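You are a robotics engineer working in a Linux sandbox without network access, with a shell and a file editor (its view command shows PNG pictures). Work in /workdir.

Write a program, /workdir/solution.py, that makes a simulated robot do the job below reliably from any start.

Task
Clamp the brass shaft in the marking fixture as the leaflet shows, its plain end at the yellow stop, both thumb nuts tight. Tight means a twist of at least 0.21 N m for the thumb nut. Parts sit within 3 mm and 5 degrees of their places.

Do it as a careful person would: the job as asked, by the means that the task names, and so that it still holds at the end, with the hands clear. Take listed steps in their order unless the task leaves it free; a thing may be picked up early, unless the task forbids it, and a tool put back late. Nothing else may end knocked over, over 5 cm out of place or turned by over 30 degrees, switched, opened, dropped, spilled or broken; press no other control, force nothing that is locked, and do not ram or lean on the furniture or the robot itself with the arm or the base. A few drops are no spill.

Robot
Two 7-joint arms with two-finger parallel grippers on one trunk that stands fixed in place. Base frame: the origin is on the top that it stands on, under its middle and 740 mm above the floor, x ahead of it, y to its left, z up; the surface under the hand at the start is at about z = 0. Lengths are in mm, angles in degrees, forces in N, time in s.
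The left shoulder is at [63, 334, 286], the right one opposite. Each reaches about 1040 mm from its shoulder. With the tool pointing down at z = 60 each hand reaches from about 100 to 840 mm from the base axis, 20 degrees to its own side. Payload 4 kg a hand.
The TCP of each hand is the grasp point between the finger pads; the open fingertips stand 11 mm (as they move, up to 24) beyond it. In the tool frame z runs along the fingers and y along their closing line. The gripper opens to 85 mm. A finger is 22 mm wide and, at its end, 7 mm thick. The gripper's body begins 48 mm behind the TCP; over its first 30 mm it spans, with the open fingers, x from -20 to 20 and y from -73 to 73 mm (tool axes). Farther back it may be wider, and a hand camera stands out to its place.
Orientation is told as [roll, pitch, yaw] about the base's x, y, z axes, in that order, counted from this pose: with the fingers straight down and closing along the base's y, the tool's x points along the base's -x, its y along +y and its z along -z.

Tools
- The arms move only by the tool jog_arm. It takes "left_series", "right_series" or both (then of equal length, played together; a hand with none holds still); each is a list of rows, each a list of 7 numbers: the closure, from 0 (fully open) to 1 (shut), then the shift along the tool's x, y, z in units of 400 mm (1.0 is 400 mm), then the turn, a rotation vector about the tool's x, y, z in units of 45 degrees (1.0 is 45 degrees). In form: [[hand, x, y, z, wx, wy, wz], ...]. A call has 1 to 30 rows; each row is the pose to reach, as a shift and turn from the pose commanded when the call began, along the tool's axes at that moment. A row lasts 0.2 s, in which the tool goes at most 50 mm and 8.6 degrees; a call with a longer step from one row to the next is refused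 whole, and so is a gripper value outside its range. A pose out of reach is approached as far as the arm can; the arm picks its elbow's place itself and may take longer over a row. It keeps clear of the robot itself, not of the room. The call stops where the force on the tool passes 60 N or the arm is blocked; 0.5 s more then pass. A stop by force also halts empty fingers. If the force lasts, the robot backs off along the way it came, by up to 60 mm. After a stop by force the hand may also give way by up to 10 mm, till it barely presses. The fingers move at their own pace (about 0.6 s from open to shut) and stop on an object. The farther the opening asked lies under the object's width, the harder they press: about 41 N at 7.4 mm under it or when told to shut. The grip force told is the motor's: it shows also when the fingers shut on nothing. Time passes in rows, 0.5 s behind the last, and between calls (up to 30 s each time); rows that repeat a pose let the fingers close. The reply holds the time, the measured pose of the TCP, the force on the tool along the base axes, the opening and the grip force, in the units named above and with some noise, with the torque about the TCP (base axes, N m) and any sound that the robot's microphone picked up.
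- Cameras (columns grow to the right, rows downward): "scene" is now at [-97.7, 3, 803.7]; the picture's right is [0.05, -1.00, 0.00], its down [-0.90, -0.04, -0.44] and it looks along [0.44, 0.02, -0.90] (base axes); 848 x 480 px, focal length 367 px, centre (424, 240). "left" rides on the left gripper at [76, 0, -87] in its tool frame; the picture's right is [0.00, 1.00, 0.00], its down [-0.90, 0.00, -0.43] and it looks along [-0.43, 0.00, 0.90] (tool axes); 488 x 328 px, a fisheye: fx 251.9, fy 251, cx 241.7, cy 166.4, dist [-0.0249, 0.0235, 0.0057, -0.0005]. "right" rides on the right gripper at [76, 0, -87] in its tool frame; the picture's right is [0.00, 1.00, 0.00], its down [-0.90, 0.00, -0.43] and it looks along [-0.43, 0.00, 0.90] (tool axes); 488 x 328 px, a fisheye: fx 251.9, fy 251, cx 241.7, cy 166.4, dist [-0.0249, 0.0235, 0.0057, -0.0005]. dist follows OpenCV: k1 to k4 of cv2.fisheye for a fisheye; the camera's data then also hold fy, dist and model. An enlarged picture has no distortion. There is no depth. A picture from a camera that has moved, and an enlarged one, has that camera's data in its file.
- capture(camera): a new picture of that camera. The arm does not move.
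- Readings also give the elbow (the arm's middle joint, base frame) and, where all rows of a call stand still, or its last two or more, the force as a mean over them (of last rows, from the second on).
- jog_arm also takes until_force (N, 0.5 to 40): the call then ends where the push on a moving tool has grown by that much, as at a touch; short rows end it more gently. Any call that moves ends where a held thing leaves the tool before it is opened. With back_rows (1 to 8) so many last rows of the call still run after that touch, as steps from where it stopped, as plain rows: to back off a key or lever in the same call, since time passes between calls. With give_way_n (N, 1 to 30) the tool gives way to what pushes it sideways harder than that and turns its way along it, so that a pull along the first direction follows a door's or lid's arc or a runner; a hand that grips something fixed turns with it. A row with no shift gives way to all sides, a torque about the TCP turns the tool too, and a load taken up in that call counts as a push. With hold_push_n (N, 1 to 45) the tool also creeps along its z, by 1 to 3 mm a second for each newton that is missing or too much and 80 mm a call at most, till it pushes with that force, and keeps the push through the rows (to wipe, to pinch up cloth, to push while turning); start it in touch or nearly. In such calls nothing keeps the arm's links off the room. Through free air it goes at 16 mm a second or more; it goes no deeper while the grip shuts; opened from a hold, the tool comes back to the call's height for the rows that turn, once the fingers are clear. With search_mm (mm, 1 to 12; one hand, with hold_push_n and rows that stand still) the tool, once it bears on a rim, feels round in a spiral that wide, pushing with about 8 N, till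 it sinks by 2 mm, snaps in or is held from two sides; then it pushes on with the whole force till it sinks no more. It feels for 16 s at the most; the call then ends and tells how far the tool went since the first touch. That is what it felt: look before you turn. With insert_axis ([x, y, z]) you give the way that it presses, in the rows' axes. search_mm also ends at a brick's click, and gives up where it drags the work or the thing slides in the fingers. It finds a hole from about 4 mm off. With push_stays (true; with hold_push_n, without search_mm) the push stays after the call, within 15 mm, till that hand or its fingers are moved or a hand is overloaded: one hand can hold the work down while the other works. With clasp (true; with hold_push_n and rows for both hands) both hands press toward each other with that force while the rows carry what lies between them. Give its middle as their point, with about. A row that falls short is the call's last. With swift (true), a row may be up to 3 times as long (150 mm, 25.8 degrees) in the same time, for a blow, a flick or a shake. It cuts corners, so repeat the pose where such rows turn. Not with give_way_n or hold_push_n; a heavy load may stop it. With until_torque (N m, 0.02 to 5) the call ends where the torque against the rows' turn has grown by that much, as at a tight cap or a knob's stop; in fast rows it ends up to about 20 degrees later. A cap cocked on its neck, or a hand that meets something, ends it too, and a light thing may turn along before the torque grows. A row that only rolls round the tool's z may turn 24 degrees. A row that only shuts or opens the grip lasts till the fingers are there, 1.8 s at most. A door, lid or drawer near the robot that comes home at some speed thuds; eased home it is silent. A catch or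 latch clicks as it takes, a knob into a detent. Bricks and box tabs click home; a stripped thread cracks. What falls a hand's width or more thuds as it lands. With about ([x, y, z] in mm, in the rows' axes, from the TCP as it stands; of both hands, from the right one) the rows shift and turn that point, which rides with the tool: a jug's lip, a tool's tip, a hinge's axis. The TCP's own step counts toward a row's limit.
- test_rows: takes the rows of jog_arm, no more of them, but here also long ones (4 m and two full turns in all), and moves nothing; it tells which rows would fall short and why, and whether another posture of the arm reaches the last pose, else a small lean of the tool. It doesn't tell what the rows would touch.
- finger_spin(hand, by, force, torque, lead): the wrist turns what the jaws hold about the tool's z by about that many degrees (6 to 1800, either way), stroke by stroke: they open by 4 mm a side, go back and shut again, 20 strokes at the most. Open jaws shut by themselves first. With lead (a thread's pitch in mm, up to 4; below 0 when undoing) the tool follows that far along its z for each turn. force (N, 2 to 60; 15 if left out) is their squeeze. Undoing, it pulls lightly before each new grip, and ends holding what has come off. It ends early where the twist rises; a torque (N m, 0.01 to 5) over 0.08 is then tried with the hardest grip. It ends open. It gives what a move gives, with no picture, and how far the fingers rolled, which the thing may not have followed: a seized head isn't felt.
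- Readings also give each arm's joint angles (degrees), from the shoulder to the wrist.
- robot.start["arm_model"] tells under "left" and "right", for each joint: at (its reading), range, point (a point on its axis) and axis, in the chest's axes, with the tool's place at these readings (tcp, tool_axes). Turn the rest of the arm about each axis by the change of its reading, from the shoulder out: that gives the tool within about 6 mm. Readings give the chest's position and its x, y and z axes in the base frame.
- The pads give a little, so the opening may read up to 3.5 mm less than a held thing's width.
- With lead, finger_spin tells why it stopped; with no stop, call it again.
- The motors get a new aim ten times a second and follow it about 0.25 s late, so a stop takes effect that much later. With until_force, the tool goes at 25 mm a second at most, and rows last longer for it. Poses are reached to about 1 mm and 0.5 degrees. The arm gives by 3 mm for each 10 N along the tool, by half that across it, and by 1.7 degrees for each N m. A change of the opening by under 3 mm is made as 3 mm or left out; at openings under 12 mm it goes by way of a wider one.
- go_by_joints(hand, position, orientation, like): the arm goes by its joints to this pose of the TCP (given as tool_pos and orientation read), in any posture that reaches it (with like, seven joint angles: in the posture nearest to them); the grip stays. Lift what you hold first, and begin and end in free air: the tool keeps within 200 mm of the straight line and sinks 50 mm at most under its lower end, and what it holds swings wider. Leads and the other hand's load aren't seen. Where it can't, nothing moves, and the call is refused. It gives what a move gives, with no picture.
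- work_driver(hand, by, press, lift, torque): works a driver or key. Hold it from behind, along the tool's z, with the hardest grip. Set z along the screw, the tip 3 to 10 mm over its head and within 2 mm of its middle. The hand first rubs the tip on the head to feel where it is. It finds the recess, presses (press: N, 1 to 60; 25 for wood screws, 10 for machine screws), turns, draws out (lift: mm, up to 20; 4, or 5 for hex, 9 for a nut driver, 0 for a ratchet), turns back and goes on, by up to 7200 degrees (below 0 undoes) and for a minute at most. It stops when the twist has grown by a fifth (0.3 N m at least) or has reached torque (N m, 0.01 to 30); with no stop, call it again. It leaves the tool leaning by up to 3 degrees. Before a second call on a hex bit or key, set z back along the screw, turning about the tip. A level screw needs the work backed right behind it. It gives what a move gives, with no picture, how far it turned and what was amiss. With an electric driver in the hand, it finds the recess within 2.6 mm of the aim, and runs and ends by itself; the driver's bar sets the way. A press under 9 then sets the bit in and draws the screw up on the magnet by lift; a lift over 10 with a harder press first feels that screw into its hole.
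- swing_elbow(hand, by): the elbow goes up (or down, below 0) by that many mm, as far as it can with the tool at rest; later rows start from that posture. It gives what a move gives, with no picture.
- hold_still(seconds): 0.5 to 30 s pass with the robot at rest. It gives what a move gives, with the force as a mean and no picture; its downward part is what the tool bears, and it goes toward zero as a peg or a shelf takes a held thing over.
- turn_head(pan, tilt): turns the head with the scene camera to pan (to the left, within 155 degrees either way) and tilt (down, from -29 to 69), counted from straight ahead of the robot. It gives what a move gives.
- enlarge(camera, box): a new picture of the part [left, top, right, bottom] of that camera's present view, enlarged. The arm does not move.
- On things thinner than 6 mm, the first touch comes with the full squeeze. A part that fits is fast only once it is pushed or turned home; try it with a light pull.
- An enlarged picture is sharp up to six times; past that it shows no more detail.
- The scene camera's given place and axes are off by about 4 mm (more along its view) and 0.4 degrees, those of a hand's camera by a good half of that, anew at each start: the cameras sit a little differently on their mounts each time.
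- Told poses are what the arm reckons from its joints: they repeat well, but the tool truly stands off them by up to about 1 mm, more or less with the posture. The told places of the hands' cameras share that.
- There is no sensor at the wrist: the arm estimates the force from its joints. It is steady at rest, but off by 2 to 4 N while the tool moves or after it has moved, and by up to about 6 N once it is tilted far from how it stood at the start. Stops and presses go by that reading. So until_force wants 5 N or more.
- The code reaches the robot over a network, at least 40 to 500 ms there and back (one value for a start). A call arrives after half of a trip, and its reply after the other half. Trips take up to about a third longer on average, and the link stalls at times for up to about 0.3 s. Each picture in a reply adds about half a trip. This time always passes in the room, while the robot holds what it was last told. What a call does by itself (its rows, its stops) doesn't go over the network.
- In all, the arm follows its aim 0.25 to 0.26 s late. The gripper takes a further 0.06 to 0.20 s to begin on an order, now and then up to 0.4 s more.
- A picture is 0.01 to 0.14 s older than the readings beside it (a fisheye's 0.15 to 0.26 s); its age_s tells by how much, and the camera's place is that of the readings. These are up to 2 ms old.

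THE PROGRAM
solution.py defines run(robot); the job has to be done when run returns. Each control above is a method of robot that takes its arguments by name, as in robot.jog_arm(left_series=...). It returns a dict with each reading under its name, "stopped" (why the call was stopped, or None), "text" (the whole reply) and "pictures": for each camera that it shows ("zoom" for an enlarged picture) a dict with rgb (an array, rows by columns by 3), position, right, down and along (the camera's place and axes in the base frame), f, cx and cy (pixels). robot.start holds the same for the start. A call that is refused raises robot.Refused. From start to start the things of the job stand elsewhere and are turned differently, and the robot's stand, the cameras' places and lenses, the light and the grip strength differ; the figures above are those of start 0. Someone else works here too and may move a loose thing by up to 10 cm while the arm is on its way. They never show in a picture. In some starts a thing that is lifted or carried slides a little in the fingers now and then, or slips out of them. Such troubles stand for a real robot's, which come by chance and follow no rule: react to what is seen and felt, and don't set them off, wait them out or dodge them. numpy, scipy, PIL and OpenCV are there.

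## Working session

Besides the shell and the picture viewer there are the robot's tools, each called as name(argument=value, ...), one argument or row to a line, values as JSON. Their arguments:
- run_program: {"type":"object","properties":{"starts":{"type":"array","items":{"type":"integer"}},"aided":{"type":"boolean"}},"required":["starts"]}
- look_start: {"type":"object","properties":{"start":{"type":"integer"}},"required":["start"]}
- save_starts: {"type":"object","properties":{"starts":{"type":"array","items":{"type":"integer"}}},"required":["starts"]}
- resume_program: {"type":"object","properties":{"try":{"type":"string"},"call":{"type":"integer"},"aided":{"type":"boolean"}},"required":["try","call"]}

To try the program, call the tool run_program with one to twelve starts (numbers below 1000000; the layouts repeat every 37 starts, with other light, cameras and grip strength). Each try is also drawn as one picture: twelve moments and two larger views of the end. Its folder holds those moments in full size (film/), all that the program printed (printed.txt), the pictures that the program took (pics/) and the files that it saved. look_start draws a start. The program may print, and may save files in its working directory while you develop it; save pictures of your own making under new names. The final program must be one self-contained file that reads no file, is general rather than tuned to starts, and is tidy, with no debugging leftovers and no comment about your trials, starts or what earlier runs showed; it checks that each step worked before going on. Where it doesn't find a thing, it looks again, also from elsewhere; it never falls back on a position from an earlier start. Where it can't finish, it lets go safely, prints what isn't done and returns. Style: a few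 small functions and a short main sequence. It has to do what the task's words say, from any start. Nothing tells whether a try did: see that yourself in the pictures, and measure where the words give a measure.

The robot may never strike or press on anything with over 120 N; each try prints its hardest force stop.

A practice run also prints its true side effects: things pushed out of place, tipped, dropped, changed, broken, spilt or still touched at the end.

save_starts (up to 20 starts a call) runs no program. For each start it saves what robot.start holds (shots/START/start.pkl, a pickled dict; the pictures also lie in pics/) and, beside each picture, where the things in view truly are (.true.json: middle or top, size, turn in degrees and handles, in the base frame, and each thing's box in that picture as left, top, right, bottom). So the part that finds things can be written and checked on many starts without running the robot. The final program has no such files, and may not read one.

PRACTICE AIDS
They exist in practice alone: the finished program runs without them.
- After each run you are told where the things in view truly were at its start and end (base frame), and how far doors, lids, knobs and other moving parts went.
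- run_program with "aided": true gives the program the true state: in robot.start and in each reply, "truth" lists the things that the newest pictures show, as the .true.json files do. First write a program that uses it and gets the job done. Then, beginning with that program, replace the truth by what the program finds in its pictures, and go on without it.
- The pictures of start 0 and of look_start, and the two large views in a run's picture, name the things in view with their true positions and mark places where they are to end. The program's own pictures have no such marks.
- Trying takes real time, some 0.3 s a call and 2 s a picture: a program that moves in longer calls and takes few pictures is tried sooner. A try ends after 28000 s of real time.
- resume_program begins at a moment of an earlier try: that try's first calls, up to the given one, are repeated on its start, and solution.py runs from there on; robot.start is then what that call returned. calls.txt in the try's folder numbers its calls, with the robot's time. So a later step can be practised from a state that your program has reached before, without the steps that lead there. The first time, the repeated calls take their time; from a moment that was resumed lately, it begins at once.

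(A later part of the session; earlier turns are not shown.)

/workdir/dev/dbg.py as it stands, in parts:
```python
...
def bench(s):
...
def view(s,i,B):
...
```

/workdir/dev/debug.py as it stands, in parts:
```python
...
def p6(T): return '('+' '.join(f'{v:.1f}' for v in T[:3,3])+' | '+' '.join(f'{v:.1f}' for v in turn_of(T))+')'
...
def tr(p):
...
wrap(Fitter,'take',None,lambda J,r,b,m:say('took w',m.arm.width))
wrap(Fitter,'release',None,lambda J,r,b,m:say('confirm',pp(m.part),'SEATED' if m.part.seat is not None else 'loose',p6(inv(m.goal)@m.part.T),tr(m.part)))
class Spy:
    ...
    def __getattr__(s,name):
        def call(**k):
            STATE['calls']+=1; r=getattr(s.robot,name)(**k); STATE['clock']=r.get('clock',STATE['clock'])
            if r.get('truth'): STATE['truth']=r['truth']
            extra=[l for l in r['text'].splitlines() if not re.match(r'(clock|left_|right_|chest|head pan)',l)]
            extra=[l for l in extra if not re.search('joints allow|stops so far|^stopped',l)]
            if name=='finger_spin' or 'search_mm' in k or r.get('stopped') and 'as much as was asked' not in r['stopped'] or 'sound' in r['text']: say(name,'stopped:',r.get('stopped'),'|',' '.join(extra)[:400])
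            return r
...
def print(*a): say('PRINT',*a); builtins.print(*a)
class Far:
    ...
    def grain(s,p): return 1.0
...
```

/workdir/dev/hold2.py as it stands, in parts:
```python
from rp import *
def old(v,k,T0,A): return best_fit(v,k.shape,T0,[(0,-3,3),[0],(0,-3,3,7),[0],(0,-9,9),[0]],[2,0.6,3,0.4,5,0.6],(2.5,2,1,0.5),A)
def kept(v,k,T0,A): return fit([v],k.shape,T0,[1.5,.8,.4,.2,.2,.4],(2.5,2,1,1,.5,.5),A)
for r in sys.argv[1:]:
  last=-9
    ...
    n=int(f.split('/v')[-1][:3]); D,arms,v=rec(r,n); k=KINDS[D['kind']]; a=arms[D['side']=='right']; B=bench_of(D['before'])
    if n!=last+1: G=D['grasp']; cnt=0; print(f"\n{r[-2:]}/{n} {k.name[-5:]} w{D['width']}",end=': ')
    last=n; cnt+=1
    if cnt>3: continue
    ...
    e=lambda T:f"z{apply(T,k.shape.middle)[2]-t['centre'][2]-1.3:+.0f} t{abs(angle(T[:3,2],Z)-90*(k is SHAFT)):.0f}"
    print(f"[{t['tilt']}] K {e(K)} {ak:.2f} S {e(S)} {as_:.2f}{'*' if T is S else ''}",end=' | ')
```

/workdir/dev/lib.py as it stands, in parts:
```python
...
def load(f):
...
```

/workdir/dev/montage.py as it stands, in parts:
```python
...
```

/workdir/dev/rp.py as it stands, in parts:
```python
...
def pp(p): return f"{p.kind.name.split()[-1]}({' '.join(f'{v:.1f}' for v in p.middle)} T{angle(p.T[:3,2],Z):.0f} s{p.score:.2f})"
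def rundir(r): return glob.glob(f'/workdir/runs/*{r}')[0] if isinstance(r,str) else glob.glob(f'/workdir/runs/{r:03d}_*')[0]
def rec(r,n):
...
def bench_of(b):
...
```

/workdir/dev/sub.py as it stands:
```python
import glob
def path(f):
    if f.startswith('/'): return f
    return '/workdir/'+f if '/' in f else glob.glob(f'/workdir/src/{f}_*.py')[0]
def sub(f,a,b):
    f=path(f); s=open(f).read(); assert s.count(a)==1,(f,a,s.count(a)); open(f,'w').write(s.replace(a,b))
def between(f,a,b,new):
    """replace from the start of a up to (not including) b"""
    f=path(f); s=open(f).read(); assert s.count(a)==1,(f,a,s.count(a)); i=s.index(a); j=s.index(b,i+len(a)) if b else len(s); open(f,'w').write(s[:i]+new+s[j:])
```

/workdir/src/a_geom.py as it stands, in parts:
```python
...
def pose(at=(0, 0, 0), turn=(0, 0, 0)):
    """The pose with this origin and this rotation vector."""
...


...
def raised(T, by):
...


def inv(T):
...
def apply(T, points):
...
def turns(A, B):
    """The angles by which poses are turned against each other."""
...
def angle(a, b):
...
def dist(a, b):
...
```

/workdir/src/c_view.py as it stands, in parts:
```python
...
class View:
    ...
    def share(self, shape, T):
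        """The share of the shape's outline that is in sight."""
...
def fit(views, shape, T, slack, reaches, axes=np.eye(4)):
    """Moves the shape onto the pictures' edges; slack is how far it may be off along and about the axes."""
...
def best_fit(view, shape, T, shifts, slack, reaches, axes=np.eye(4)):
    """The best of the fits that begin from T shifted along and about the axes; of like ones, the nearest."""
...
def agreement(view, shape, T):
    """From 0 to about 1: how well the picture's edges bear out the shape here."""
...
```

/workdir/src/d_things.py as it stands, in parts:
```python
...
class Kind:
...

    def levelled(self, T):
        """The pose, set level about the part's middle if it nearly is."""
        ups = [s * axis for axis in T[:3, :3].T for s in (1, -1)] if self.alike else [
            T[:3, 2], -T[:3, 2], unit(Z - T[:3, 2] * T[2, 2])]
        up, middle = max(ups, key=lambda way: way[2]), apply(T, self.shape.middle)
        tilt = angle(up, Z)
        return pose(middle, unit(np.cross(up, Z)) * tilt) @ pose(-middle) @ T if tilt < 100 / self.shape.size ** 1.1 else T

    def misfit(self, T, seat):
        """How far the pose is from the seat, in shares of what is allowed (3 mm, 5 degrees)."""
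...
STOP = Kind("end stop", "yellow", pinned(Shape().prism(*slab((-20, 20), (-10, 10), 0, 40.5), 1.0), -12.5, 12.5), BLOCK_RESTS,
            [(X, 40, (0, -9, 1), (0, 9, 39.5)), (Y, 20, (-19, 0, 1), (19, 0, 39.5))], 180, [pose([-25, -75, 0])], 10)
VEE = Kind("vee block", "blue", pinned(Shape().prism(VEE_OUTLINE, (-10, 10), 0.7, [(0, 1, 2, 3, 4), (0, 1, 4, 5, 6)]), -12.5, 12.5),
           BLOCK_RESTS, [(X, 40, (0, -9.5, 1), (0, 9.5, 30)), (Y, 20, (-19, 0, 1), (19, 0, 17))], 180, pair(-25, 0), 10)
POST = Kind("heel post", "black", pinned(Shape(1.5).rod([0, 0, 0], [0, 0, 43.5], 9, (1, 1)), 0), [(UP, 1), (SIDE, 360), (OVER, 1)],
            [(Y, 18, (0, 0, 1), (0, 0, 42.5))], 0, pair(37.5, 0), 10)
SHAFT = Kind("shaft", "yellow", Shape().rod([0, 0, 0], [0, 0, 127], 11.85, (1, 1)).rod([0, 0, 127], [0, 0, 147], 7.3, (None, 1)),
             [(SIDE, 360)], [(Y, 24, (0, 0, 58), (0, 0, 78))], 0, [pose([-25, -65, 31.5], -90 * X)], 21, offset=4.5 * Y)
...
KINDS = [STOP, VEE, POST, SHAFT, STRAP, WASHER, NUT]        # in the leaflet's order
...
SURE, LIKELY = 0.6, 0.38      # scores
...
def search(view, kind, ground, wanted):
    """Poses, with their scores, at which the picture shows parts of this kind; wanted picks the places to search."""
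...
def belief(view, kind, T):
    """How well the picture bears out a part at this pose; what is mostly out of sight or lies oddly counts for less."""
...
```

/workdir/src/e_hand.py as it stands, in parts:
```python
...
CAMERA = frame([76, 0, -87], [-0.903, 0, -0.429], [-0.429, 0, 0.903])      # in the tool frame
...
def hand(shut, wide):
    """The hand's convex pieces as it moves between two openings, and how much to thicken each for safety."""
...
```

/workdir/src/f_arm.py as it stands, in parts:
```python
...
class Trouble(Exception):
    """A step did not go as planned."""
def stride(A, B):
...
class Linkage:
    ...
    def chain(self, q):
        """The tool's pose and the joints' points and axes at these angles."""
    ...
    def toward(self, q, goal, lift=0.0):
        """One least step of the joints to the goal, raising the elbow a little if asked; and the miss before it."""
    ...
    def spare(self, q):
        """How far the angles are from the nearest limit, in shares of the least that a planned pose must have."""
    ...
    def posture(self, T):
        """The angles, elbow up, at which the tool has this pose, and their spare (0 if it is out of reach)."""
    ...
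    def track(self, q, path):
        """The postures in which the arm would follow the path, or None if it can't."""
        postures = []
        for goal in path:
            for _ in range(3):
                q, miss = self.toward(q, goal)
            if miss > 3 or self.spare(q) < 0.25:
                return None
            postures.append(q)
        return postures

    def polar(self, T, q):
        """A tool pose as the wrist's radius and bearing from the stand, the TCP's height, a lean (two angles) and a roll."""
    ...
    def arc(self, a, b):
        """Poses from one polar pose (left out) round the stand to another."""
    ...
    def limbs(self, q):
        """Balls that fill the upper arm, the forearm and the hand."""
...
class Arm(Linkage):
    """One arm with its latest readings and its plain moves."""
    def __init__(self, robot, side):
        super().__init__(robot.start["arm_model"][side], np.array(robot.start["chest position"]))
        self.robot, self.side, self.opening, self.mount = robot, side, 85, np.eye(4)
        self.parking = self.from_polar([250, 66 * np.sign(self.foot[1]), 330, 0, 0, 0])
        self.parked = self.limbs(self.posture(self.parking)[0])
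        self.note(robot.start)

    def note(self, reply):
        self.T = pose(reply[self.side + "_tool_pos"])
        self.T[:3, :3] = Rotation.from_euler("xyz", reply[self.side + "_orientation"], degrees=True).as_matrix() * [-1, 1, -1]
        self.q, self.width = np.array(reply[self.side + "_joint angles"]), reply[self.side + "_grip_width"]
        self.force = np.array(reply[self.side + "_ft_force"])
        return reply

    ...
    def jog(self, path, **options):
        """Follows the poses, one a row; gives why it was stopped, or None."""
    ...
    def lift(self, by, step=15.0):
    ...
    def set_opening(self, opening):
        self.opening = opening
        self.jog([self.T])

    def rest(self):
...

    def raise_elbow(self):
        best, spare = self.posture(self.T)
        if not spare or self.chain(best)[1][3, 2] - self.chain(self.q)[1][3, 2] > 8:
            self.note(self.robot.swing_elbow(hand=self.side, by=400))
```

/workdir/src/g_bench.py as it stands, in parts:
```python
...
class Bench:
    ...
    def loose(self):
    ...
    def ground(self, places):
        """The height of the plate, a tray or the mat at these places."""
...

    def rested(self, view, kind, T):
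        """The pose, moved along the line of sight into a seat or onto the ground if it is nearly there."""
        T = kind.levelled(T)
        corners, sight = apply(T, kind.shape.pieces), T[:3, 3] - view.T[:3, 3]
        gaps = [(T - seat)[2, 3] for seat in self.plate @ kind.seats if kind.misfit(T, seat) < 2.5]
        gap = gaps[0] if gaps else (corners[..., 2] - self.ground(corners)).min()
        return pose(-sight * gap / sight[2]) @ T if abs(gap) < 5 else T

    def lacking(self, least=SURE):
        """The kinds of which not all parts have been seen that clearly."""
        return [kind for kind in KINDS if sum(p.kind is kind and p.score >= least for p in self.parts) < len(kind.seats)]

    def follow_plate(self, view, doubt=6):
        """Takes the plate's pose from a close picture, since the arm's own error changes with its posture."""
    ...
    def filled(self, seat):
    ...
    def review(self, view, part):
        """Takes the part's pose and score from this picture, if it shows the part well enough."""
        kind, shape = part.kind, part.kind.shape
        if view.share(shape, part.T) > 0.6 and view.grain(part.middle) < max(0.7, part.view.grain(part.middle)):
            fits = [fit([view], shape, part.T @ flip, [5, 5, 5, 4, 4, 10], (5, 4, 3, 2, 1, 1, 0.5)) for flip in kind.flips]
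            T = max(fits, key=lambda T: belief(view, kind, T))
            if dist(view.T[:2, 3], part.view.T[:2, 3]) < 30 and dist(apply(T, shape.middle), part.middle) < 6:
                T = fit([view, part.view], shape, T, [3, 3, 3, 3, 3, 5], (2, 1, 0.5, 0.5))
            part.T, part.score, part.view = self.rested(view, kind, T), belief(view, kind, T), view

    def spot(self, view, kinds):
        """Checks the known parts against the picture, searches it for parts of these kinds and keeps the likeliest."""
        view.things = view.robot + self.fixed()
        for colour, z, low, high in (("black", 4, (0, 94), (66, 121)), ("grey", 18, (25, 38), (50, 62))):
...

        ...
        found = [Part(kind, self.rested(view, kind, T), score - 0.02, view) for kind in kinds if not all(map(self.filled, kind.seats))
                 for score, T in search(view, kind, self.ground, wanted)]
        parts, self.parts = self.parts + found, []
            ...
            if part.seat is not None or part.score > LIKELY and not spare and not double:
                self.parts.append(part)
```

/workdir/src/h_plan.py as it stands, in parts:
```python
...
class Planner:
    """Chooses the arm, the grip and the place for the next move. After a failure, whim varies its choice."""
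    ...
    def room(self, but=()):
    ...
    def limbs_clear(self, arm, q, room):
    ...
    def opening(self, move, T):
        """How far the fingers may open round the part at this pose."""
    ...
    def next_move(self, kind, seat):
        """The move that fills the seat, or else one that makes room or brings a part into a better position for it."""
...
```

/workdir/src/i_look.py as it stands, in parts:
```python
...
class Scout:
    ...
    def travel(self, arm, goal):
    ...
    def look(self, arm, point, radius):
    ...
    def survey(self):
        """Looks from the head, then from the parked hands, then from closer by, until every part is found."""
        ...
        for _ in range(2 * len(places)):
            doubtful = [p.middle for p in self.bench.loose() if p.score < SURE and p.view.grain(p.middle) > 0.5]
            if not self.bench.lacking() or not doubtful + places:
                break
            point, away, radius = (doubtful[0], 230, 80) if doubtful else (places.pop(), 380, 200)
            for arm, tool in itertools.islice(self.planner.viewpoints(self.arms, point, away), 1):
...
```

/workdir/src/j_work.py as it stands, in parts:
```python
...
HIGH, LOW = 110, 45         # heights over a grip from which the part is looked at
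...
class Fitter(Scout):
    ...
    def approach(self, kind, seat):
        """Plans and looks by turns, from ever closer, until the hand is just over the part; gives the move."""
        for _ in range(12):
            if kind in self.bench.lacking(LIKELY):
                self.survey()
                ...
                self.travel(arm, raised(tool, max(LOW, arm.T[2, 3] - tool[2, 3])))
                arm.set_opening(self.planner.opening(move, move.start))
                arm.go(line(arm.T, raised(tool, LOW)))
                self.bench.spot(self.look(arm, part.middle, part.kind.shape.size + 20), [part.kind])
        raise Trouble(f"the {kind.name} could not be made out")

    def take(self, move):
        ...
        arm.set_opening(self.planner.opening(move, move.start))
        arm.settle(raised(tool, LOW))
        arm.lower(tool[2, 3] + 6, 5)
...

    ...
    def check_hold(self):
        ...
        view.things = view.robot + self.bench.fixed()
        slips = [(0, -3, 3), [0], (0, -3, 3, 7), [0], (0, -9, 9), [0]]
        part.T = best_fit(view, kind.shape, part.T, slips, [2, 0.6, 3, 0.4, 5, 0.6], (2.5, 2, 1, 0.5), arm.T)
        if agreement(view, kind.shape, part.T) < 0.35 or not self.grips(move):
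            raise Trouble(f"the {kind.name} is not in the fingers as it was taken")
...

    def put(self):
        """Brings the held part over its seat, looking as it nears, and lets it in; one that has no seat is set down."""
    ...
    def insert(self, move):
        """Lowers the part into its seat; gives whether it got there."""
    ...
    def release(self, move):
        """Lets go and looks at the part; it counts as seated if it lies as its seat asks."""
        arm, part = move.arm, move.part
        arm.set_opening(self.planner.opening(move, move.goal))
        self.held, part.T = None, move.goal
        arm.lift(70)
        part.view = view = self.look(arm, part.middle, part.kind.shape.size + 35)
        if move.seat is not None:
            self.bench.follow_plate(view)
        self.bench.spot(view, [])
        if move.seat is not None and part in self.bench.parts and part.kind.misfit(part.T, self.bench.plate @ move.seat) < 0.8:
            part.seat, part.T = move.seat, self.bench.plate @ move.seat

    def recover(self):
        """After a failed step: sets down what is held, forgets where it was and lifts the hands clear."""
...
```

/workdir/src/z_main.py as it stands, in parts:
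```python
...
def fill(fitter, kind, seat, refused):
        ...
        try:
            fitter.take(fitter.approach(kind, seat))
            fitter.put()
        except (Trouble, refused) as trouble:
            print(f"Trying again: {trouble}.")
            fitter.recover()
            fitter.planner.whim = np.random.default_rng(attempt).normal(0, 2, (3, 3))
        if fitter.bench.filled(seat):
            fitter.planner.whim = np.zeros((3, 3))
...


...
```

```bash
cd /workdir && dev/py - <<'E'
from sub import *
between('dev/hold2.py','def old(','for r in','''def old(v,k,T0,A): return best_fit(v,k.shape,T0,[(0,-3,3),[0],(0,4),[0],(0,-9,9),[0]],[2,0.6,3,0.4,5,0.6],(2.5,2,1,0.5),A)
def kept(v,k,T0,A): return best_fit(v,k.shape,T0,[(0,-3,3),[0],(0,-3,3),[0],[0],[0]],[2,0.8,3,0.4,.15,0.6],(2.5,2,1,0.5),A)
''')
sub('dev/hold2.py','''    print(f"[{t['tilt']}]''','''    if T is S or ak<.5 or abs(t['tilt']-angle(T[:3,2],Z)+90*(k is SHAFT)*np.sign(angle(T[:3,2],Z)-90+.001)**2)>2.5 or abs(apply(T,k.shape.middle)[2]-t['centre'][2]-1.3)>1.5: print(f"\\n{r[-2:]}/{n} {k.name[-5:]} w{D['width']} [{t['tilt']}]''')
sub('dev/hold2.py''','''; print(f"\\n{r[-2:]}/{n} {k.name[-5:]} w{D['width']}",end=': ')''','')
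sub('dev/hold2.py','cnt>3','cnt>4')
E
dev/py dev/hold2.py 018_start7 018_start22 018_start0 017_start22 017_start7 018_start15 017_start15 017_start0| sed 's/ 0\./ ./g'
```

```text
t7/16  stop w40 [90] K z-1 t90 .78 S z-4 t82 .85* | 
t7/17  stop w40 [8] K z+0 t0 .81 S z+0 t1 .83 | 
22/8  stop w40 [1] K z+0 t1 .69 S z-0 t0 .77* | 
22/13 block w40 [1] K z-2 t1 .79 S z-2 t0 .81 | 
22/14 block w40 [1] K z-2 t1 .71 S z-2 t1 .76 | 
22/45 shaft w24 [1] K z-1 t2 .67 S z-0 t0 .72 | 
22/46 shaft w24 [1] K z+0 t0 .65 S z+0 t1 .72* | 
t0/7  stop w40 [1] K z-1 t1 .86 S z-2 t1 .98* | 
t0/25 block w40 [91] K z-2 t91 .74 S z-2 t90 .72 | 
t0/33 block w40 [90] K z-2 t90 .70 S z-2 t91 .70 | 
22/6  stop w40 [1] K z+0 t0 .75 S z-0 t1 .91* | 
22/50 shaft w24 [5] K z+1 t7 .69 S z+1 t5 .83* | 
22/52 shaft w24 [2] K z+2 t0 .68 S z+2 t0 .68 | 
22/53 shaft w24 [10] K z-2 t0 .37 S z+2 t10 .75* | 
22/63 shaft w24 [8] K z-0 t0 .68 S z-0 t0 .69 | 
22/64 shaft w24 [8] K z+1 t0 .78 S z+1 t0 .78 | 
22/65 shaft w24 [8] K z+1 t0 .75 S z+1 t0 .73 | 
22/66 shaft w24 [11] K z-2 t0 .25 S z-2 t8 .59* | 
t7/7  stop w40 [0] K z+0 t0 .68 S z-1 t2 .76* | 
t7/8  stop w40 [2] K z-2 t4 .75 S z-2 t4 .75 | 
t7/46  post w18 [1] K z+1 t0 .62 S z-0 t1 .71* | 
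t0/7  stop w40 [1] K z-1 t0 .74 S z-0 t2 .80* | 
t0/15 block w40 [3] K z+5 t0 .34 S z-2 t8 .35 | 
t0/16 block w40 [1] K z-0 t4 .51 S z-0 t1 .63* | 
t0/78 strap w22 [0] K z-2 t0 .58 S z-1 t3 .63 | 
t0/79 strap w22 [4] K z-1 t4 .51 S z+0 t8 .64* | 
t0/80 strap w22 [11] K z+2 t0 .66 S z+2 t0 .66 | 
t0/81 strap w22 [11] K z+2 t1 .66 S z+2 t1 .66 | 
t0/92 strap w22 [161] K z+3 t13 .64 S z+2 t16 .70* | 
t0/93 strap w22 [177] K z+0 t1 .74 S z+0 t0 .72 | 
t0/94 strap w22 [177] K z+0 t1 .77 S z+0 t0 .76 | 
```

```bash
cd /workdir && dev/py - <<'E'
from sub import *
between('g','''    def rested(self''','''    def lacking''','''    def rested(self, view, kind, T):
        """The pose level in a seat or on the ground, if the picture, which tells little of depth, bears that out as well."""
        R = kind.levelled(T, 300)
        corners, sight = apply(R, kind.shape.pieces), R[:3, 3] - view.T[:3, 3]
        gaps = [(R - seat)[2, 3] for seat in self.plate @ kind.seats if kind.misfit(R, seat) < 2.5]
        gap = gaps[0] if gaps else (corners[..., 2] - self.ground(corners)).min()
        R = fit([view], kind.shape, pose(-sight * gap / sight[2]) @ R, [2, 2, 0.3, 0.05, 0.05, 3], (2, 1, 0.5))
        return R if abs(gap) < 7 and agreement(view, kind.shape, R) > agreement(view, kind.shape, T) - 0.07 else kind.levelled(T, 100)

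''')
sub('d','''    def levelled(self, T):
        """The pose, set level about the part's middle if it nearly is."""''','''    def levelled(self, T, leeway):
        """The pose, set level about the part's middle if it nearly is; small parts may be off by more."""''')
sub('d','tilt < 100 / self','tilt < leeway / self')
sub('g','''for score, T in search(view, kind, self.ground, wanted)]''','''for score, T in search(view, kind, self.ground, wanted) if score > LIKELY]''')
between('j','''        slips = [(0, -3, 3)''','''        if agreement(view, kind.shape, part.T) < 0.35''','''        kept, turned = (best_fit(view, kind.shape, part.T, [(0, -3, 3), [0], sinks, [0], tips, [0]], [2, 0.7, 3, 0.4, slack, 0.6], (2.5, 2, 1, 0.5), arm.T)
                        for sinks, tips, slack in (((0, -3, 3), [0], 0.15), ((0, 5), (0, -9, 9), 5)))
        part.T = turned if agreement(view, kind.shape, turned) > agreement(view, kind.shape, kept) + 0.08 else kept
''')
E
dev/lg 018_start7 'c104 took' 12 200; cat > /tmp/r1.py <<'E'
import sys; sys.path.insert(0,'/workdir/dev')
from rp import *
def why(P,arm,goal):
    room,(pieces,pads)=P.room(),hand(85,85)
    a,b=arm.polar(arm.T,arm.q),arm.polar(goal,arm.posture(goal)[0]); print(a.round(),b.round(),arm.posture(goal))
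    def margin(*tools): return min(10, *(dist(T[:2, 3], end[:2, 3]) / 6 - 1 for T in tools for end in (arm.T, goal)))
    for radius,height in itertools.product((0,340,270),(0,330)):
        ends=[np.r_[c[:2],max(c[2],height),c[3:]] for c in (a,b)]
        stops=[a,ends[0],*(np.array([radius,c[1],c[2],0,0,c[5]]) for c in ends if radius),ends[1],b]
        legs=[arm.arc(*two) for two in itertools.pairwise(stops)]
        path,across=sum(legs,[]),slice(len(legs[0])-1,1-len(legs[-1]) or None)
        g=[room.gaps(np.hstack([apply(A, pieces), apply(B, pieces)]) - 6 * Z, pads + margin(A, B))[0] for A, B in itertools.pairwise(path[across])]
        post=arm.track(arm.q,path)
        print(radius,height,'gap',round(min(g),1),np.argmin(g),len(g),path[across][np.argmin(g)][:3,3].round(),'track',bool(post),post and [i for i,q in enumerate(post[across]) if not P.limbs_clear(arm,q,room)])
def state(r,c):
    S=pickle.load(open(rundir(r)+f'/state_c{c}.pkl','rb'))
    class R: start=S['start']
    arms=Arm(R,'left'),Arm(R,'right'); B=bench_of(S['bench'])
    for a in arms: a.T=a.parking; a.q=a.posture(a.T)[0]
    return B,arms,Planner(B,arms)
if __name__=='__main__':
    print(sorted(glob.glob(rundir('018_start15')+'/state*')))
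    B,arms,P=state('018_start15',int(sys.argv[1])); m=P.next_move(VEE,VEE.seats[1]); print(m.arm.side,m.cost,pp(m.part)); why(P,m.arm,raised(m.start@m.grasp,110))
    B,arms,P=state('018_start15',228); print([pp(p) for p in B.parts])
    try: P.next_move(POST,POST.seats[1])
    except Trouble as e: print(e)
E
dev/py /tmp/r1.py 112
```

```text
c104 took w 39.9
c107 v017_hold slip (2.5 0.8 -2.7 | 0.2 0.5 -0.4) a0.83 w39.9 stop(480.7 178.7 57.4 T1 s0.79) ASIDE left w40 c5.2 L61/29 TRUE[-3.7 1.3 -1.4]T8
c109 touch left 6.7 moved [ 0.3 0.5 -11. ] dF [ 0.3 -0.7 0.2]
c113 v018_spot lack ['end stop', 'vee block']
c113 confirm stop(479.1 180.1 23.5 T0 s0.00) loose (0.1 0.9 0 | 0 0 -0.6) TRUE[ 24.9 -0.1 -13.5]T90
c122 v019_spot block(438.5 8.4 18.5 T0 s0.84) block(416.5 -131.1 18.5 T0 s0.84) strap(393.7 -611.0 6.6 T4 s0.75) stop(503.5 180.3 8.2 T90 s0.71) lack ['washer']
c124 v020_spot lack ['washer']
c126 v021_spot strap(398.5 -610.7 5.7 T0 s0.88) washer(338.2 -507.8 6.7 T0 s0.40) lack ['washer']
c129 v022_spot nut(272.4 -520.4 11.7 T0 s0.85) washer(259.2 -455.9 11.0 T25 s0.40) shaft(357.2 -438.6 14.2 T87 s0.38) lack ['shaft', 'washer']
c135 v023_spot lack ['shaft', 'washer']
c138 v024_spot lack ['shaft', 'washer']
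c142 v025_spot lack ['shaft', 'washer']
c146 v026_spot lack ['shaft', 'washer']
['/workdir/runs/018_start15/state_c109.pkl', '/workdir/runs/018_start15/state_c172.pkl', '/workdir/runs/018_start15/state_c228.pkl', '/workdir/runs/018_start15/state_c37.pkl', '/workdir/runs/018_start15/state_c74.pkl']Traceback (most recent call last):
  File "/tmp/r1.py", line 23, in <module>
    B,arms,P=state('018_start15',int(sys.argv[1])); m=P.next_move(VEE,VEE.seats[1]); print(m.arm.side,m.cost,pp(m.part)); why(P,m.arm,raised(m.start@m.grasp,110))
             ~~~~~^^^^^^^^^^^^^^^^^^^^^^^^^^^^^^^^
  File "/tmp/r1.py", line 16, in state
    S=pickle.load(open(rundir(r)+f'/state_c{c}.pkl','rb'))
                  ~~~~^^^^^^^^^^^^^^^^^^^^^^^^^^^^^^^^^^^
FileNotFoundError: [Errno 2] No such file or directory: '/workdir/runs/018_start15/state_c112.pkl'
```

```bash
cd /workdir && dev/py /tmp/r1.py 109 | tail -n +2; grep -A4 'c146' runs/018_start7/log.txt | cut -c1-200 | head -8; dev/py dev/montage.py /tmp/m.png 4 0.7 runs/018_start7/v01[678]_*.jpg runs/018_start7/v022*.jpg
```

```text
right 3.2458352439598204 block(17.0 212.4 22.3 T0 s0.92)
[250. -66. 330.  -0.   0.  -0.] [563.  99. 150.  -7.   4.  62.] (array([99.85370465, 42.07464106,  2.75388476, 74.55985512,  5.21344153, 66.96322812, 60.2402441 ]), np.float64(2.3771376828942414))
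0 0 gap -23.3 33 37 [140. 184. 165.] track True [33, 34, 35, 36, 37]
0 330 gap -1.3 36 37 [ 15. 213. 330.] track True [33, 34, 35, 36, 37]
340 0 gap -61.7 35 41 [ 10.   6. 150.] track True [35, 36, 40, 41]
340 330 gap -35.1 35 41 [ 10.   6. 330.] track True [40, 41]
270 0 gap -88.8 34 41 [ 19. -24. 150.] track True [35, 40, 41]
270 330 gap -56.2 34 41 [ 19. -24. 330.] track False None
['block(228.5 -4.2 29.3 T0 s0.95)', 'block(227.6 95.8 29.3 T0 s0.86)', 'stop(228.8 -29.2 34.3 T0 s0.85)', 'nut(124.6 -215.2 9.6 T0 s0.95)', 'nut(142.6 -297.9 9.6 T0 s0.94)', 'strap(369.5 -152.9 9.6 T0 s0.93)', 'strap(446.9 -238.6 10.1 T2 s0.93)', 'washer(204.0 -193.4 9.5 T0 s0.86)', 'post(291.0 -3.7 35.8 T0 s0.81)', 'washer(213.5 -147.6 9.5 T0 s0.70)', 'shaft(275.5 -214.8 19.9 T91 s0.68)', 'post(325.5 225.3 7.8 T90 s0.51)']
no way was found to bring the heel post to its place
[328s c146] v026_spot  lack ['shaft', 'washer']
[328s c146] PRINT Trying again: the left arm found no clear path.
[335s c150] plan stop(503.5 180.3 8.2 T90 s0.71) ASIDE left w40 c6.9 L38/53 TRUE[ 0.5 -0.3  1.8]T90
[335s c150] PRINT Trying again: the left arm found no clear path.
[341s c154] plan stop(503.5 180.3 8.2 T90 s0.71) ASIDE left w40 c8.0 L38/53 TRUE[ 0.5 -0.3  1.8]T90
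[341s c154] PRINT Trying again: the left arm found no clear path.
```

View /tmp/m.png

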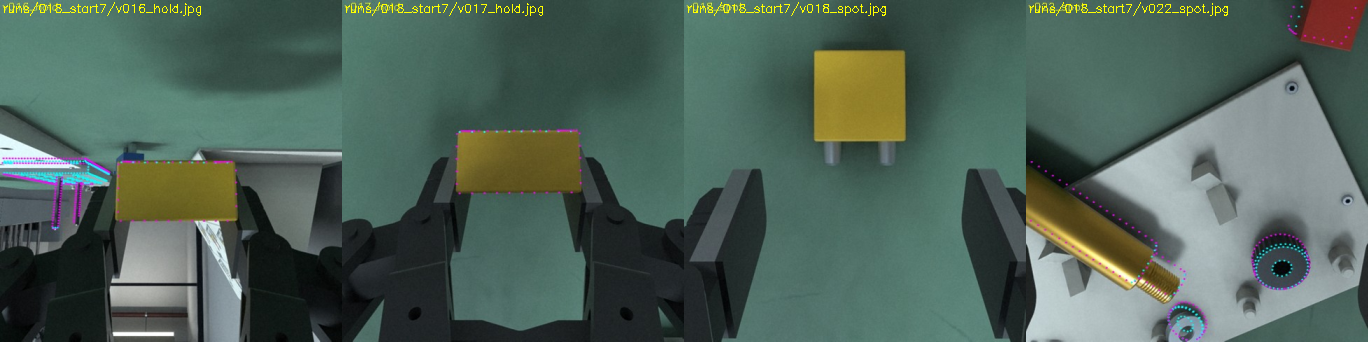

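```bash
cd /workdir && cat > /tmp/r8.py <<'E'
import sys; sys.path.insert(0,'/workdir/dev'); sys.path.insert(0,'/tmp')
from r1 import *
D,arms,v=rec('018_start7',26); B=bench_of(D['after']); P=Planner(B,arms); print([p6(a.T) for a in arms], p6(B.leaflet))
m=P.next_move(STOP,STOP.seats[0]); print(m.arm.side,m.cost,pp(m.part)); why(P,m.arm,raised(m.start@m.grasp,110)); why(P,m.arm,m.arm.parking)
E
dev/py /tmp/r8.py
```

```text
['(245.5 207.1 256.4 | 173.7 -46.7 -0.0)', '(162.1 -556.5 330.5 | 150.5 -97.7 -0.0)'] (494.5 -112.7 -0.0 | -0.0 -0.0 0.8)
left 5.982379994989692 stop(503.5 180.3 8.2 T90 s0.71)
[223. -33. 256.  -0.  -0.   3.] [664. -13. 136.  -8.  37.  13.] (array([ 13.09553481,  61.10767751,   0.44765541,  48.97166391,  -8.45485134, 106.58036917, -12.45651214]), np.float64(1.4632737111520286))
0 0 gap -1.7 5 9 [404. 170. 181.] track False None
0 330 gap 20.0 0 9 [245. 207. 330.] track False None
340 0 gap 8.1 13 15 [493. 192. 136.] track False None
340 330 gap 20.0 0 15 [245. 207. 330.] track False None
270 0 gap 8.1 12 14 [482. 195. 136.] track False None
270 330 gap 20.0 0 14 [245. 207. 330.] track False None
[223. -33. 256.  -0.  -0.   3.] [250.  66. 330.  -0.   0.  -0.] (array([-66.86873736,  -7.91880791,  -0.47512976, 109.48784279,  -0.0679782 ,  78.42995032,   0.40806428]), np.float64(3.6245658137588266))
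0 0 gap 20.0 0 15 [245. 207. 256.] track False None
0 330 gap 20.0 0 15 [245. 207. 330.] track False None
340 0 gap 20.0 0 21 [245. 207. 256.] track False None
340 330 gap 20.0 0 21 [245. 207. 330.] track False None
270 0 gap 20.0 0 18 [245. 207. 256.] track False None
270 330 gap 20.0 0 18 [245. 207. 330.] track False None
```

```bash
cd /workdir && cat >> /tmp/r8.py <<'E'
a=arms[0]; print(a.q,a.spare(a.q),a.posture(a.T),a.range.T)
q=a.q
for g in a.arc(a.polar(a.T,a.q),a.polar(a.parking,np.zeros(7)))[:5]:
    for _ in range(3): q,miss=a.toward(q,g)
    print(q.round(),miss.round(1),a.spare(q).round(2))
E
dev/py /tmp/r8.py | tail -8
```

```text
270 330 gap 20.0 0 18 [245. 207. 330.] track False None
[162.1  13.5 144.1 125.1  -8.7  66.1  16.4] 1.2900000000000005 (array([ 32.26541408,  -8.27255522,  -0.66029977, 123.96181062,  -0.21717519,  64.30467973,  -2.72908031]), np.float64(4.141493236605817)) [[-175. -126. -175.    2. -175. -117. -175.]
 [ 175.  126.  175.  145.  175.  117.  175.]]
[159.  13. 147. 124.  -8.  67.  15.] 0.0 1.6
[156.  12. 150. 123.  -7.  68.  13.] 0.0 1.91
[153.  11. 153. 122.  -6.  68.  12.] 0.0 2.19
[150.  11. 156. 121.  -5.  69.  11.] 0.0 1.88
[147.  10. 159. 120.  -4.  70.  10.] 0.0 1.55
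```

```bash
cd /workdir && cat > /tmp/r9.py <<'E'
import sys; sys.path.insert(0,'/workdir/dev')
from rp import *
for n in range(20,27):
    D,arms,v=rec('018_start7',n); a=arms[0]; print(n,a.T[:3,3].round(),a.q.round(),a.polar(a.T,a.q).round())
big=[]
for f in sorted(glob.glob('/workdir/runs/01[78]_*/v*.pkl')):
    D=pickle.load(open(f,'rb'))
    for q,T,w in D['arms']:
        if abs(q[2])>25: big.append((f[14:31],q[:3].round().tolist()))
print(len(big),big[:40:3])
E
dev/py /tmp/r9.py; sed -n 128,146p runs/018_start7/calls.txt | tr '\n' ';'
```

```text
20 [161. 557. 330.] [ 68.  12. 148. 111.  -6.  80.  16.] [247.  66. 330.   0.  -0.   0.]
21 [161. 557. 330.] [ 68.  12. 148. 111.  -6.  80.  16.] [247.  66. 330.   0.  -0.   0.]
22 [161. 557. 330.] [ 68.  12. 148. 111.  -6.  80.  16.] [247.  66. 330.   0.  -0.   0.]
23 [476. 544. 258.] [127. -26. 146.  86.  15.  72. -13.] [467.  27. 258.  -0.  -0.   2.]
24 [214. 574. 257.] [ 91.  -0. 153. 116.   0.  64.   2.] [289.  58. 257.   0.   0.   3.]
25 [482. 227. 256.] [163. -23. 141.  93.  15.  69. -10.] [434. -14. 256.   0.  -0.  -1.]
26 [246. 207. 256.] [162.  14. 144. 125.  -9.  66.  16.] [223. -33. 256.  -0.  -0.   3.]
475 [('017_start0/v001_s', [-29.0, -10.0, 30.0]), ('017_start0/v002_s', [-7.0, -14.0, 46.0]), ('017_start0/v004_s', [-29.0, -10.0, 30.0]), ('017_start0/v007_h', [-29.0, -10.0, 30.0]), ('017_start0/v010_s', [-29.0, -10.0, 30.0]), ('017_start0/v013_h', [-12.0, -14.0, 43.0]), ('017_start0/v015_h', [-12.0, -14.0, 43.0]), ('017_start0/v017_s', [4.0, 22.0, -40.0]), ('017_start0/v025_s', [-33.0, -10.0, 28.0]), ('017_start0/v028_h', [-33.0, -10.0, 28.0]), ('017_start0/v031_h', [-33.0, -10.0, 28.0]), ('017_start0/v033_s', [-33.0, -10.0, 28.0]), ('017_start0/v036_s', [21.0, 31.0, -26.0]), ('017_start0/v038_h', [-33.0,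 -10.0, 28.0])]
128 293.8 s hold_still;129 294.3 s enlarge;130 298.5 s jog_arm;131 299.7 s jog_arm;132 303.1 s jog_arm;133 305.1 s swing_elbow;134 306.6 s hold_still;135 307.0 s enlarge;136 310.5 s jog_arm;137 312.0 s hold_still;138 312.5 s enlarge;139 317.2 s jog_arm;140 319.1 s swing_elbow;141 320.6 s hold_still;142 321.1 s enlarge;143 325.0 s jog_arm;144 326.7 s swing_elbow;145 328.2 s hold_still;146 328.7 s enlarge;
```

```bash
cd /workdir && dev/py - <<'E'
from sub import *
between('f','''    def raise_elbow(self):''',None,'''    def raise_elbow(self):
        """Brings the elbow back over the line from shoulder to wrist, from which long moves make it stray."""
        best, spare = self.posture(self.T)
        if not spare or self.chain(best)[1][3, 2] - self.chain(self.q)[1][3, 2] > 8:
            self.note(self.robot.swing_elbow(hand=self.side, by=400))
        if spare and abs(best[1]) < 15 and abs(self.q[2] - best[2]) > 25:
            self.note(self.robot.go_by_joints(hand=self.side, position=self.T[:3, 3].tolist(), orientation=self.angles, like=best.tolist()))


''')
sub('f','''        self.T = pose(reply[self.side + "_tool_pos"])
        self.T[:3, :3] = Rotation.from_euler("xyz", reply[self.side + "_orientation"], degrees=True)''','''        self.T, self.angles = pose(reply[self.side + "_tool_pos"]), list(reply[self.side + "_orientation"])
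        self.T[:3, :3] = Rotation.from_euler("xyz", self.angles, degrees=True)''')
sub('f','''        self.parked = self.limbs(self.posture(self.parking)[0])
''','''        self.parked = self.limbs(self.posture(self.parking)[0])
        self.parked = np.vstack([self.parked, self.parked - [0, 0, 110, 0]])       # the other arm needs room to rise, too
''')
sub('f','''            if miss > 3 or self.spare(q) < 0.25:''','''            if miss > 3 or self.spare(q * [0, 1, 0, 1, 1, 1, 1]) < 0.25:''')
sub('g','''        if view.share(shape, part.T) > 0.6 and view''','''        share = view.share(shape, part.T)
        if share > 0.6 and view''')
sub('g','''            part.T, part.score, part.view = self.rested(view, kind, T), belief(view, kind, T), view
''','''            score = belief(view, kind, T)
            if score > LIKELY or share > 0.85:
                part.T, part.score, part.view = self.rested(view, kind, T), score, view
''')
sub('g','''                self.parts.append(part)
''','''                self.parts.append(part)
        for part in self.loose():
            for seat in part.kind.seats * (part.view is view and view.grain(part.middle) < 0.5):
                if not self.filled(seat) and part.kind.misfit(part.T, self.plate @ seat) < 0.8:
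                    part.seat, part.T = seat, self.plate @ seat
''')
between('j','''        for _ in range(12):
            if kind in''','''        raise Trouble(f"the {kind.name} could not be made out")''','''        for i in range(12):
            if not any(part.kind is kind and part.score > (LIKELY if i else SURE) for part in self.bench.loose()):
                self.survey()
            if self.bench.filled(seat):
                return None
            move = self.planner.next_move(kind, seat)
            arm, part, tool = move.arm, move.part, move.start @ move.grasp
            over = dist(arm.T[:2, 3], tool[:2, 3]) < 25 and dist(part.view.T[:3, 3], apply(arm.T, CAMERA[:3, 3])) < 10
            arm.set_opening(self.planner.opening(move, move.start))
            if over and stride(arm.T, raised(tool, LOW)) < 0.3 + turns(arm.T, tool) / 7.5 < 1.6:
                return move
            self.travel(arm, raised(tool, LOW if over else HIGH))
            self.bench.spot(self.look(arm, part.middle, part.kind.shape.size + 20 if over else 120), [part.kind] if over else KINDS)
''')
sub('j','''        arm.set_opening(self.planner.opening(move, move.start))
        arm.settle''','''        arm.settle''')
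sub('f','''        self.opening = opening
        self.jog([self.T])
''','''        if opening != self.opening:
            self.opening = opening
            self.jog([self.T])
''')
between('j','''        if move.seat is not None and part in self.bench.parts''','''    def recover''','''
''')
sub('j','''        """Lets go and looks at the part; it counts as seated if it lies as its seat asks."""''','''        """Lets go and looks at the part."""''')
sub('j','''        self.held, part.T = None, move.goal
        arm.lift(70)
        part.view = view = self.look''','''        self.held, part.T = None, move.goal if move.seat is None else self.bench.plate @ move.seat
        arm.lift(70)
        view = self.look''')
sub('j','''        self.bench.spot(view, [])
''','''        self.bench.spot(view, [part.kind])
''')
sub('i','''            doubtful = [p.middle for p in self.bench.loose() if p.score < SURE and p.view.grain(p.middle) > 0.5]
            if not self.bench.lacking() or not doubtful + places:
                break
''','''            doubtful = [p.middle for p in self.bench.loose() if p.view.grain(p.middle) > 0.5
                        and (p.score < SURE or any(p.kind.misfit(p.T, self.bench.plate @ seat) < 3 for seat in p.kind.seats))]
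            if not doubtful and not (self.bench.lacking() and places):
                break
''')
sub('z','''            fitter.take(fitter.approach(kind, seat))
            fitter.put()
''','''            move = fitter.approach(kind, seat)
            if move:
                fitter.take(move)
                fitter.put()
''')
sub('z','''            fitter.recover()
''','''            fitter.recover()
            fitter.bench.parts = [part for part in fitter.bench.parts if part.kind is not kind or part.seat is not None or attempt % 2 == 0]
''')
sub('dev/debug.py',"p6(inv(m.goal)@m.part.T),tr(m.part)))","p6(inv(m.goal)@m.part.T) if m.part.seat is None else '',tr(m.part)))")
sub('dev/debug.py',"if name=='finger_spin' or","if name in('finger_spin','go_by_joints') or")
E
sed -n '/def release/,/def recover/p' src/j_work.py; dev/res 018_start0 307
```

```text
    def release(self, move):
        """Lets go and looks at the part."""
        arm, part = move.arm, move.part
        arm.set_opening(self.planner.opening(move, move.goal))
        self.held, part.T = None, move.goal if move.seat is None else self.bench.plate @ move.seat
        arm.lift(70)
        view = self.look(arm, part.middle, part.kind.shape.size + 35)
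        if move.seat is not None:
            self.bench.follow_plate(view)
        self.bench.spot(view, [part.kind])

    def recover(self):
1537 solution.py
```

```bash
cd /workdir && dev/py - <<'E'
from sub import *
sub('j','''        view = self.look(arm, part.middle, part.kind.shape.size + 35)
        if move.seat is not None:
            self.bench.follow_plate(view)
''','''        view = self.look(arm, part.middle, part.kind.shape.size + 35)
        part.view, part.score = view, 0
        if move.seat is not None:
            self.bench.follow_plate(view)
''')
E
dev/res 018_start0 307
```

```text
1538 solution.py
```

resume_program(
  try="018_start0",
  call=307,
  aided=true,
)

```text
start 0: the program ran to its end; ended at 611 s after 4 calls; force stops 0; side effects: none; picture: runs/019_start0/film.png
truly, at the start (base frame, mm): end stop middle [171.0, 252.0, 26.0], turned -96.0 degrees; turned brass shaft middle [422.0, -191.0, 13.0], turned -11.0 degrees; vee block middle [440.0, 423.0, 21.0], turned -107.0 degrees; heel post middle [401.0, 84.0, 27.0], turned 159.0 degrees; clamp strap middle [172.0, -291.0, 8.0], turned 52.0 degrees; thick washer middle [308.0, -83.0, 9.0], turned -80.0 degrees; vee block middle [127.0, 182.0, 21.0], turned -139.0 degrees; heel post middle [459.0, 216.0, 27.0], turned 153.0 degrees; clamp strap middle [434.0, 17.0, 8.0], turned -33.0 degrees; thick washer middle [265.0, -119.0, 9.0], turned -88.0 degrees; thumb nut middle [317.0, -190.0, 14.0], turned 104.0 degrees; thumb nut middle [304.0, -300.0, 8.0], turned -134.0 degrees; leaflet middle [601.0, 118.0, 133.0], turned -93.0 degrees
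truly, at the end (base frame, mm): end stop middle [280.0, 20.0, 33.0], turned -90.0 degrees; turned brass shaft middle [422.0, -191.0, 13.0], turned -11.0 degrees; vee block middle [280.0, 145.0, 28.0], turned -90.0 degrees; heel post middle [343.0, 45.0, 34.0], turned 129.0 degrees; clamp strap middle [172.0, -291.0, 8.0], turned 52.0 degrees; thick washer middle [308.0, -83.0, 9.0], turned -80.0 degrees; vee block middle [280.0, 45.0, 28.0], turned 90.0 degrees; heel post middle [343.0, 145.0, 34.0], turned 138.0 degrees; clamp strap middle [434.0, 17.0, 8.0], turned -33.0 degrees; thick washer middle [265.0, -119.0, 9.0], turned -88.0 degrees; thumb nut middle [317.0, -190.0, 14.0], turned 104.0 degrees; thumb nut middle [304.0, -300.0, 8.0], turned -134.0 degrees; leaflet middle [601.0, 118.0, 133.0], turned -93.0 degrees
CRASH =f(self,*a,**k)
  File "solution.py", line 972, in spot
    for seat in part.kind.seats * (part.view is view and view.grain(part.middle) < 0.5):
                ~~~~~~~~~~~~~~~~^~~~~~~~~~~~~~~~~~~~~~~~~~~~~~~~~~~~~~~~~~~~~~~~~~~~~~~
TypeError: can't multiply sequence by non-int of type 'numpy.bool'
```

```bash
cd /workdir && dev/py - <<'E'
from sub import *
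sub('g','''            for seat in part.kind.seats * (part.view is view and view.grain(part.middle) < 0.5):
                if not self.filled(seat) and part.kind.misfit(part.T, self.plate @ seat) < 0.8:
''','''            for seat in part.kind.seats:
                if part.view.grain(part.middle) < 0.5 and not self.filled(seat) and part.kind.misfit(part.T, self.plate @ seat) < 0.8:
''')
E
dev/res 018_start0 307; pip list 2>/dev/null | grep -i -E 'flake|lint|ruff'
```

```text
1538 solution.py
```

resume_program(
  try="018_start0",
  call=307,
  aided=true,
)

```text
start 0: the program ran to its end; ended at 1666 s after 471 calls; force stops 0; side effects: none; picture: runs/020_start0/film.png
truly, at the start (base frame, mm): end stop middle [171.0, 252.0, 26.0], turned -96.0 degrees; turned brass shaft middle [422.0, -191.0, 13.0], turned -11.0 degrees; vee block middle [440.0, 423.0, 21.0], turned -107.0 degrees; heel post middle [401.0, 84.0, 27.0], turned 159.0 degrees; clamp strap middle [172.0, -291.0, 8.0], turned 52.0 degrees; thick washer middle [308.0, -83.0, 9.0], turned -80.0 degrees; vee block middle [127.0, 182.0, 21.0], turned -139.0 degrees; heel post middle [459.0, 216.0, 27.0], turned 153.0 degrees; clamp strap middle [434.0, 17.0, 8.0], turned -33.0 degrees; thick washer middle [265.0, -119.0, 9.0], turned -88.0 degrees; thumb nut middle [317.0, -190.0, 14.0], turned 104.0 degrees; thumb nut middle [304.0, -300.0, 8.0], turned -134.0 degrees; leaflet middle [601.0, 118.0, 133.0], turned -93.0 degrees
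truly, at the end (base frame, mm): end stop middle [280.0, 19.0, 33.0], turned -90.0 degrees; turned brass shaft middle [280.0, 102.0, 49.0], turned -90.0 degrees; vee block middle [280.0, 145.0, 28.0], turned -90.0 degrees; heel post middle [343.0, 45.0, 34.0], turned 129.0 degrees; clamp strap middle [312.0, 144.0, 68.0], turned -90.0 degrees; thick washer middle [309.0, 45.0, 78.0], turned -77.0 degrees; vee block middle [280.0, 45.0, 28.0], turned 90.0 degrees; heel post middle [343.0, 145.0, 34.0], turned 138.0 degrees; clamp strap middle [311.0, 44.0, 68.0], turned -90.0 degrees; thick washer middle [279.0, -83.0, 9.0], turned -92.0 degrees; thumb nut middle [459.0, -179.0, 8.0], turned 45.0 degrees; thumb nut middle [304.0, -300.0, 8.0], turned -134.0 degrees; leaflet middle [601.0, 118.0, 133.0], turned -93.0 degrees
Trying again: no way was found to bring the washer to its place.
Trying again: the washer could not be made out.
Trying again: the washer could not be made out.
Trying again: the washer could not be made out.
Trying again: the fingers did not close squarely on the washer.
Trying again: no way was found to bring the washer to its place.
Trying again: no way was found to bring the washer to its place.
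Trying again: no way was found to bring the washer to its place.
Trying again: no way was found to bring the washer to its place.
Trying again: no way was found to bring the washer to its place.
Trying again: no way was found to bring the washer to its place.
CRASH olution.py", line 1524, in fill
    say('FILL',kind.name); _fill(J,kind,seat,*a)
                           ~~~~~^^^^^^^^^^^^^^^^
  File "solution.py", line 1431, in fill
    raise Trouble(f"the {kind.name} could not be put in its place")
<run_path>.Trouble: the washer could not be put in its place
```

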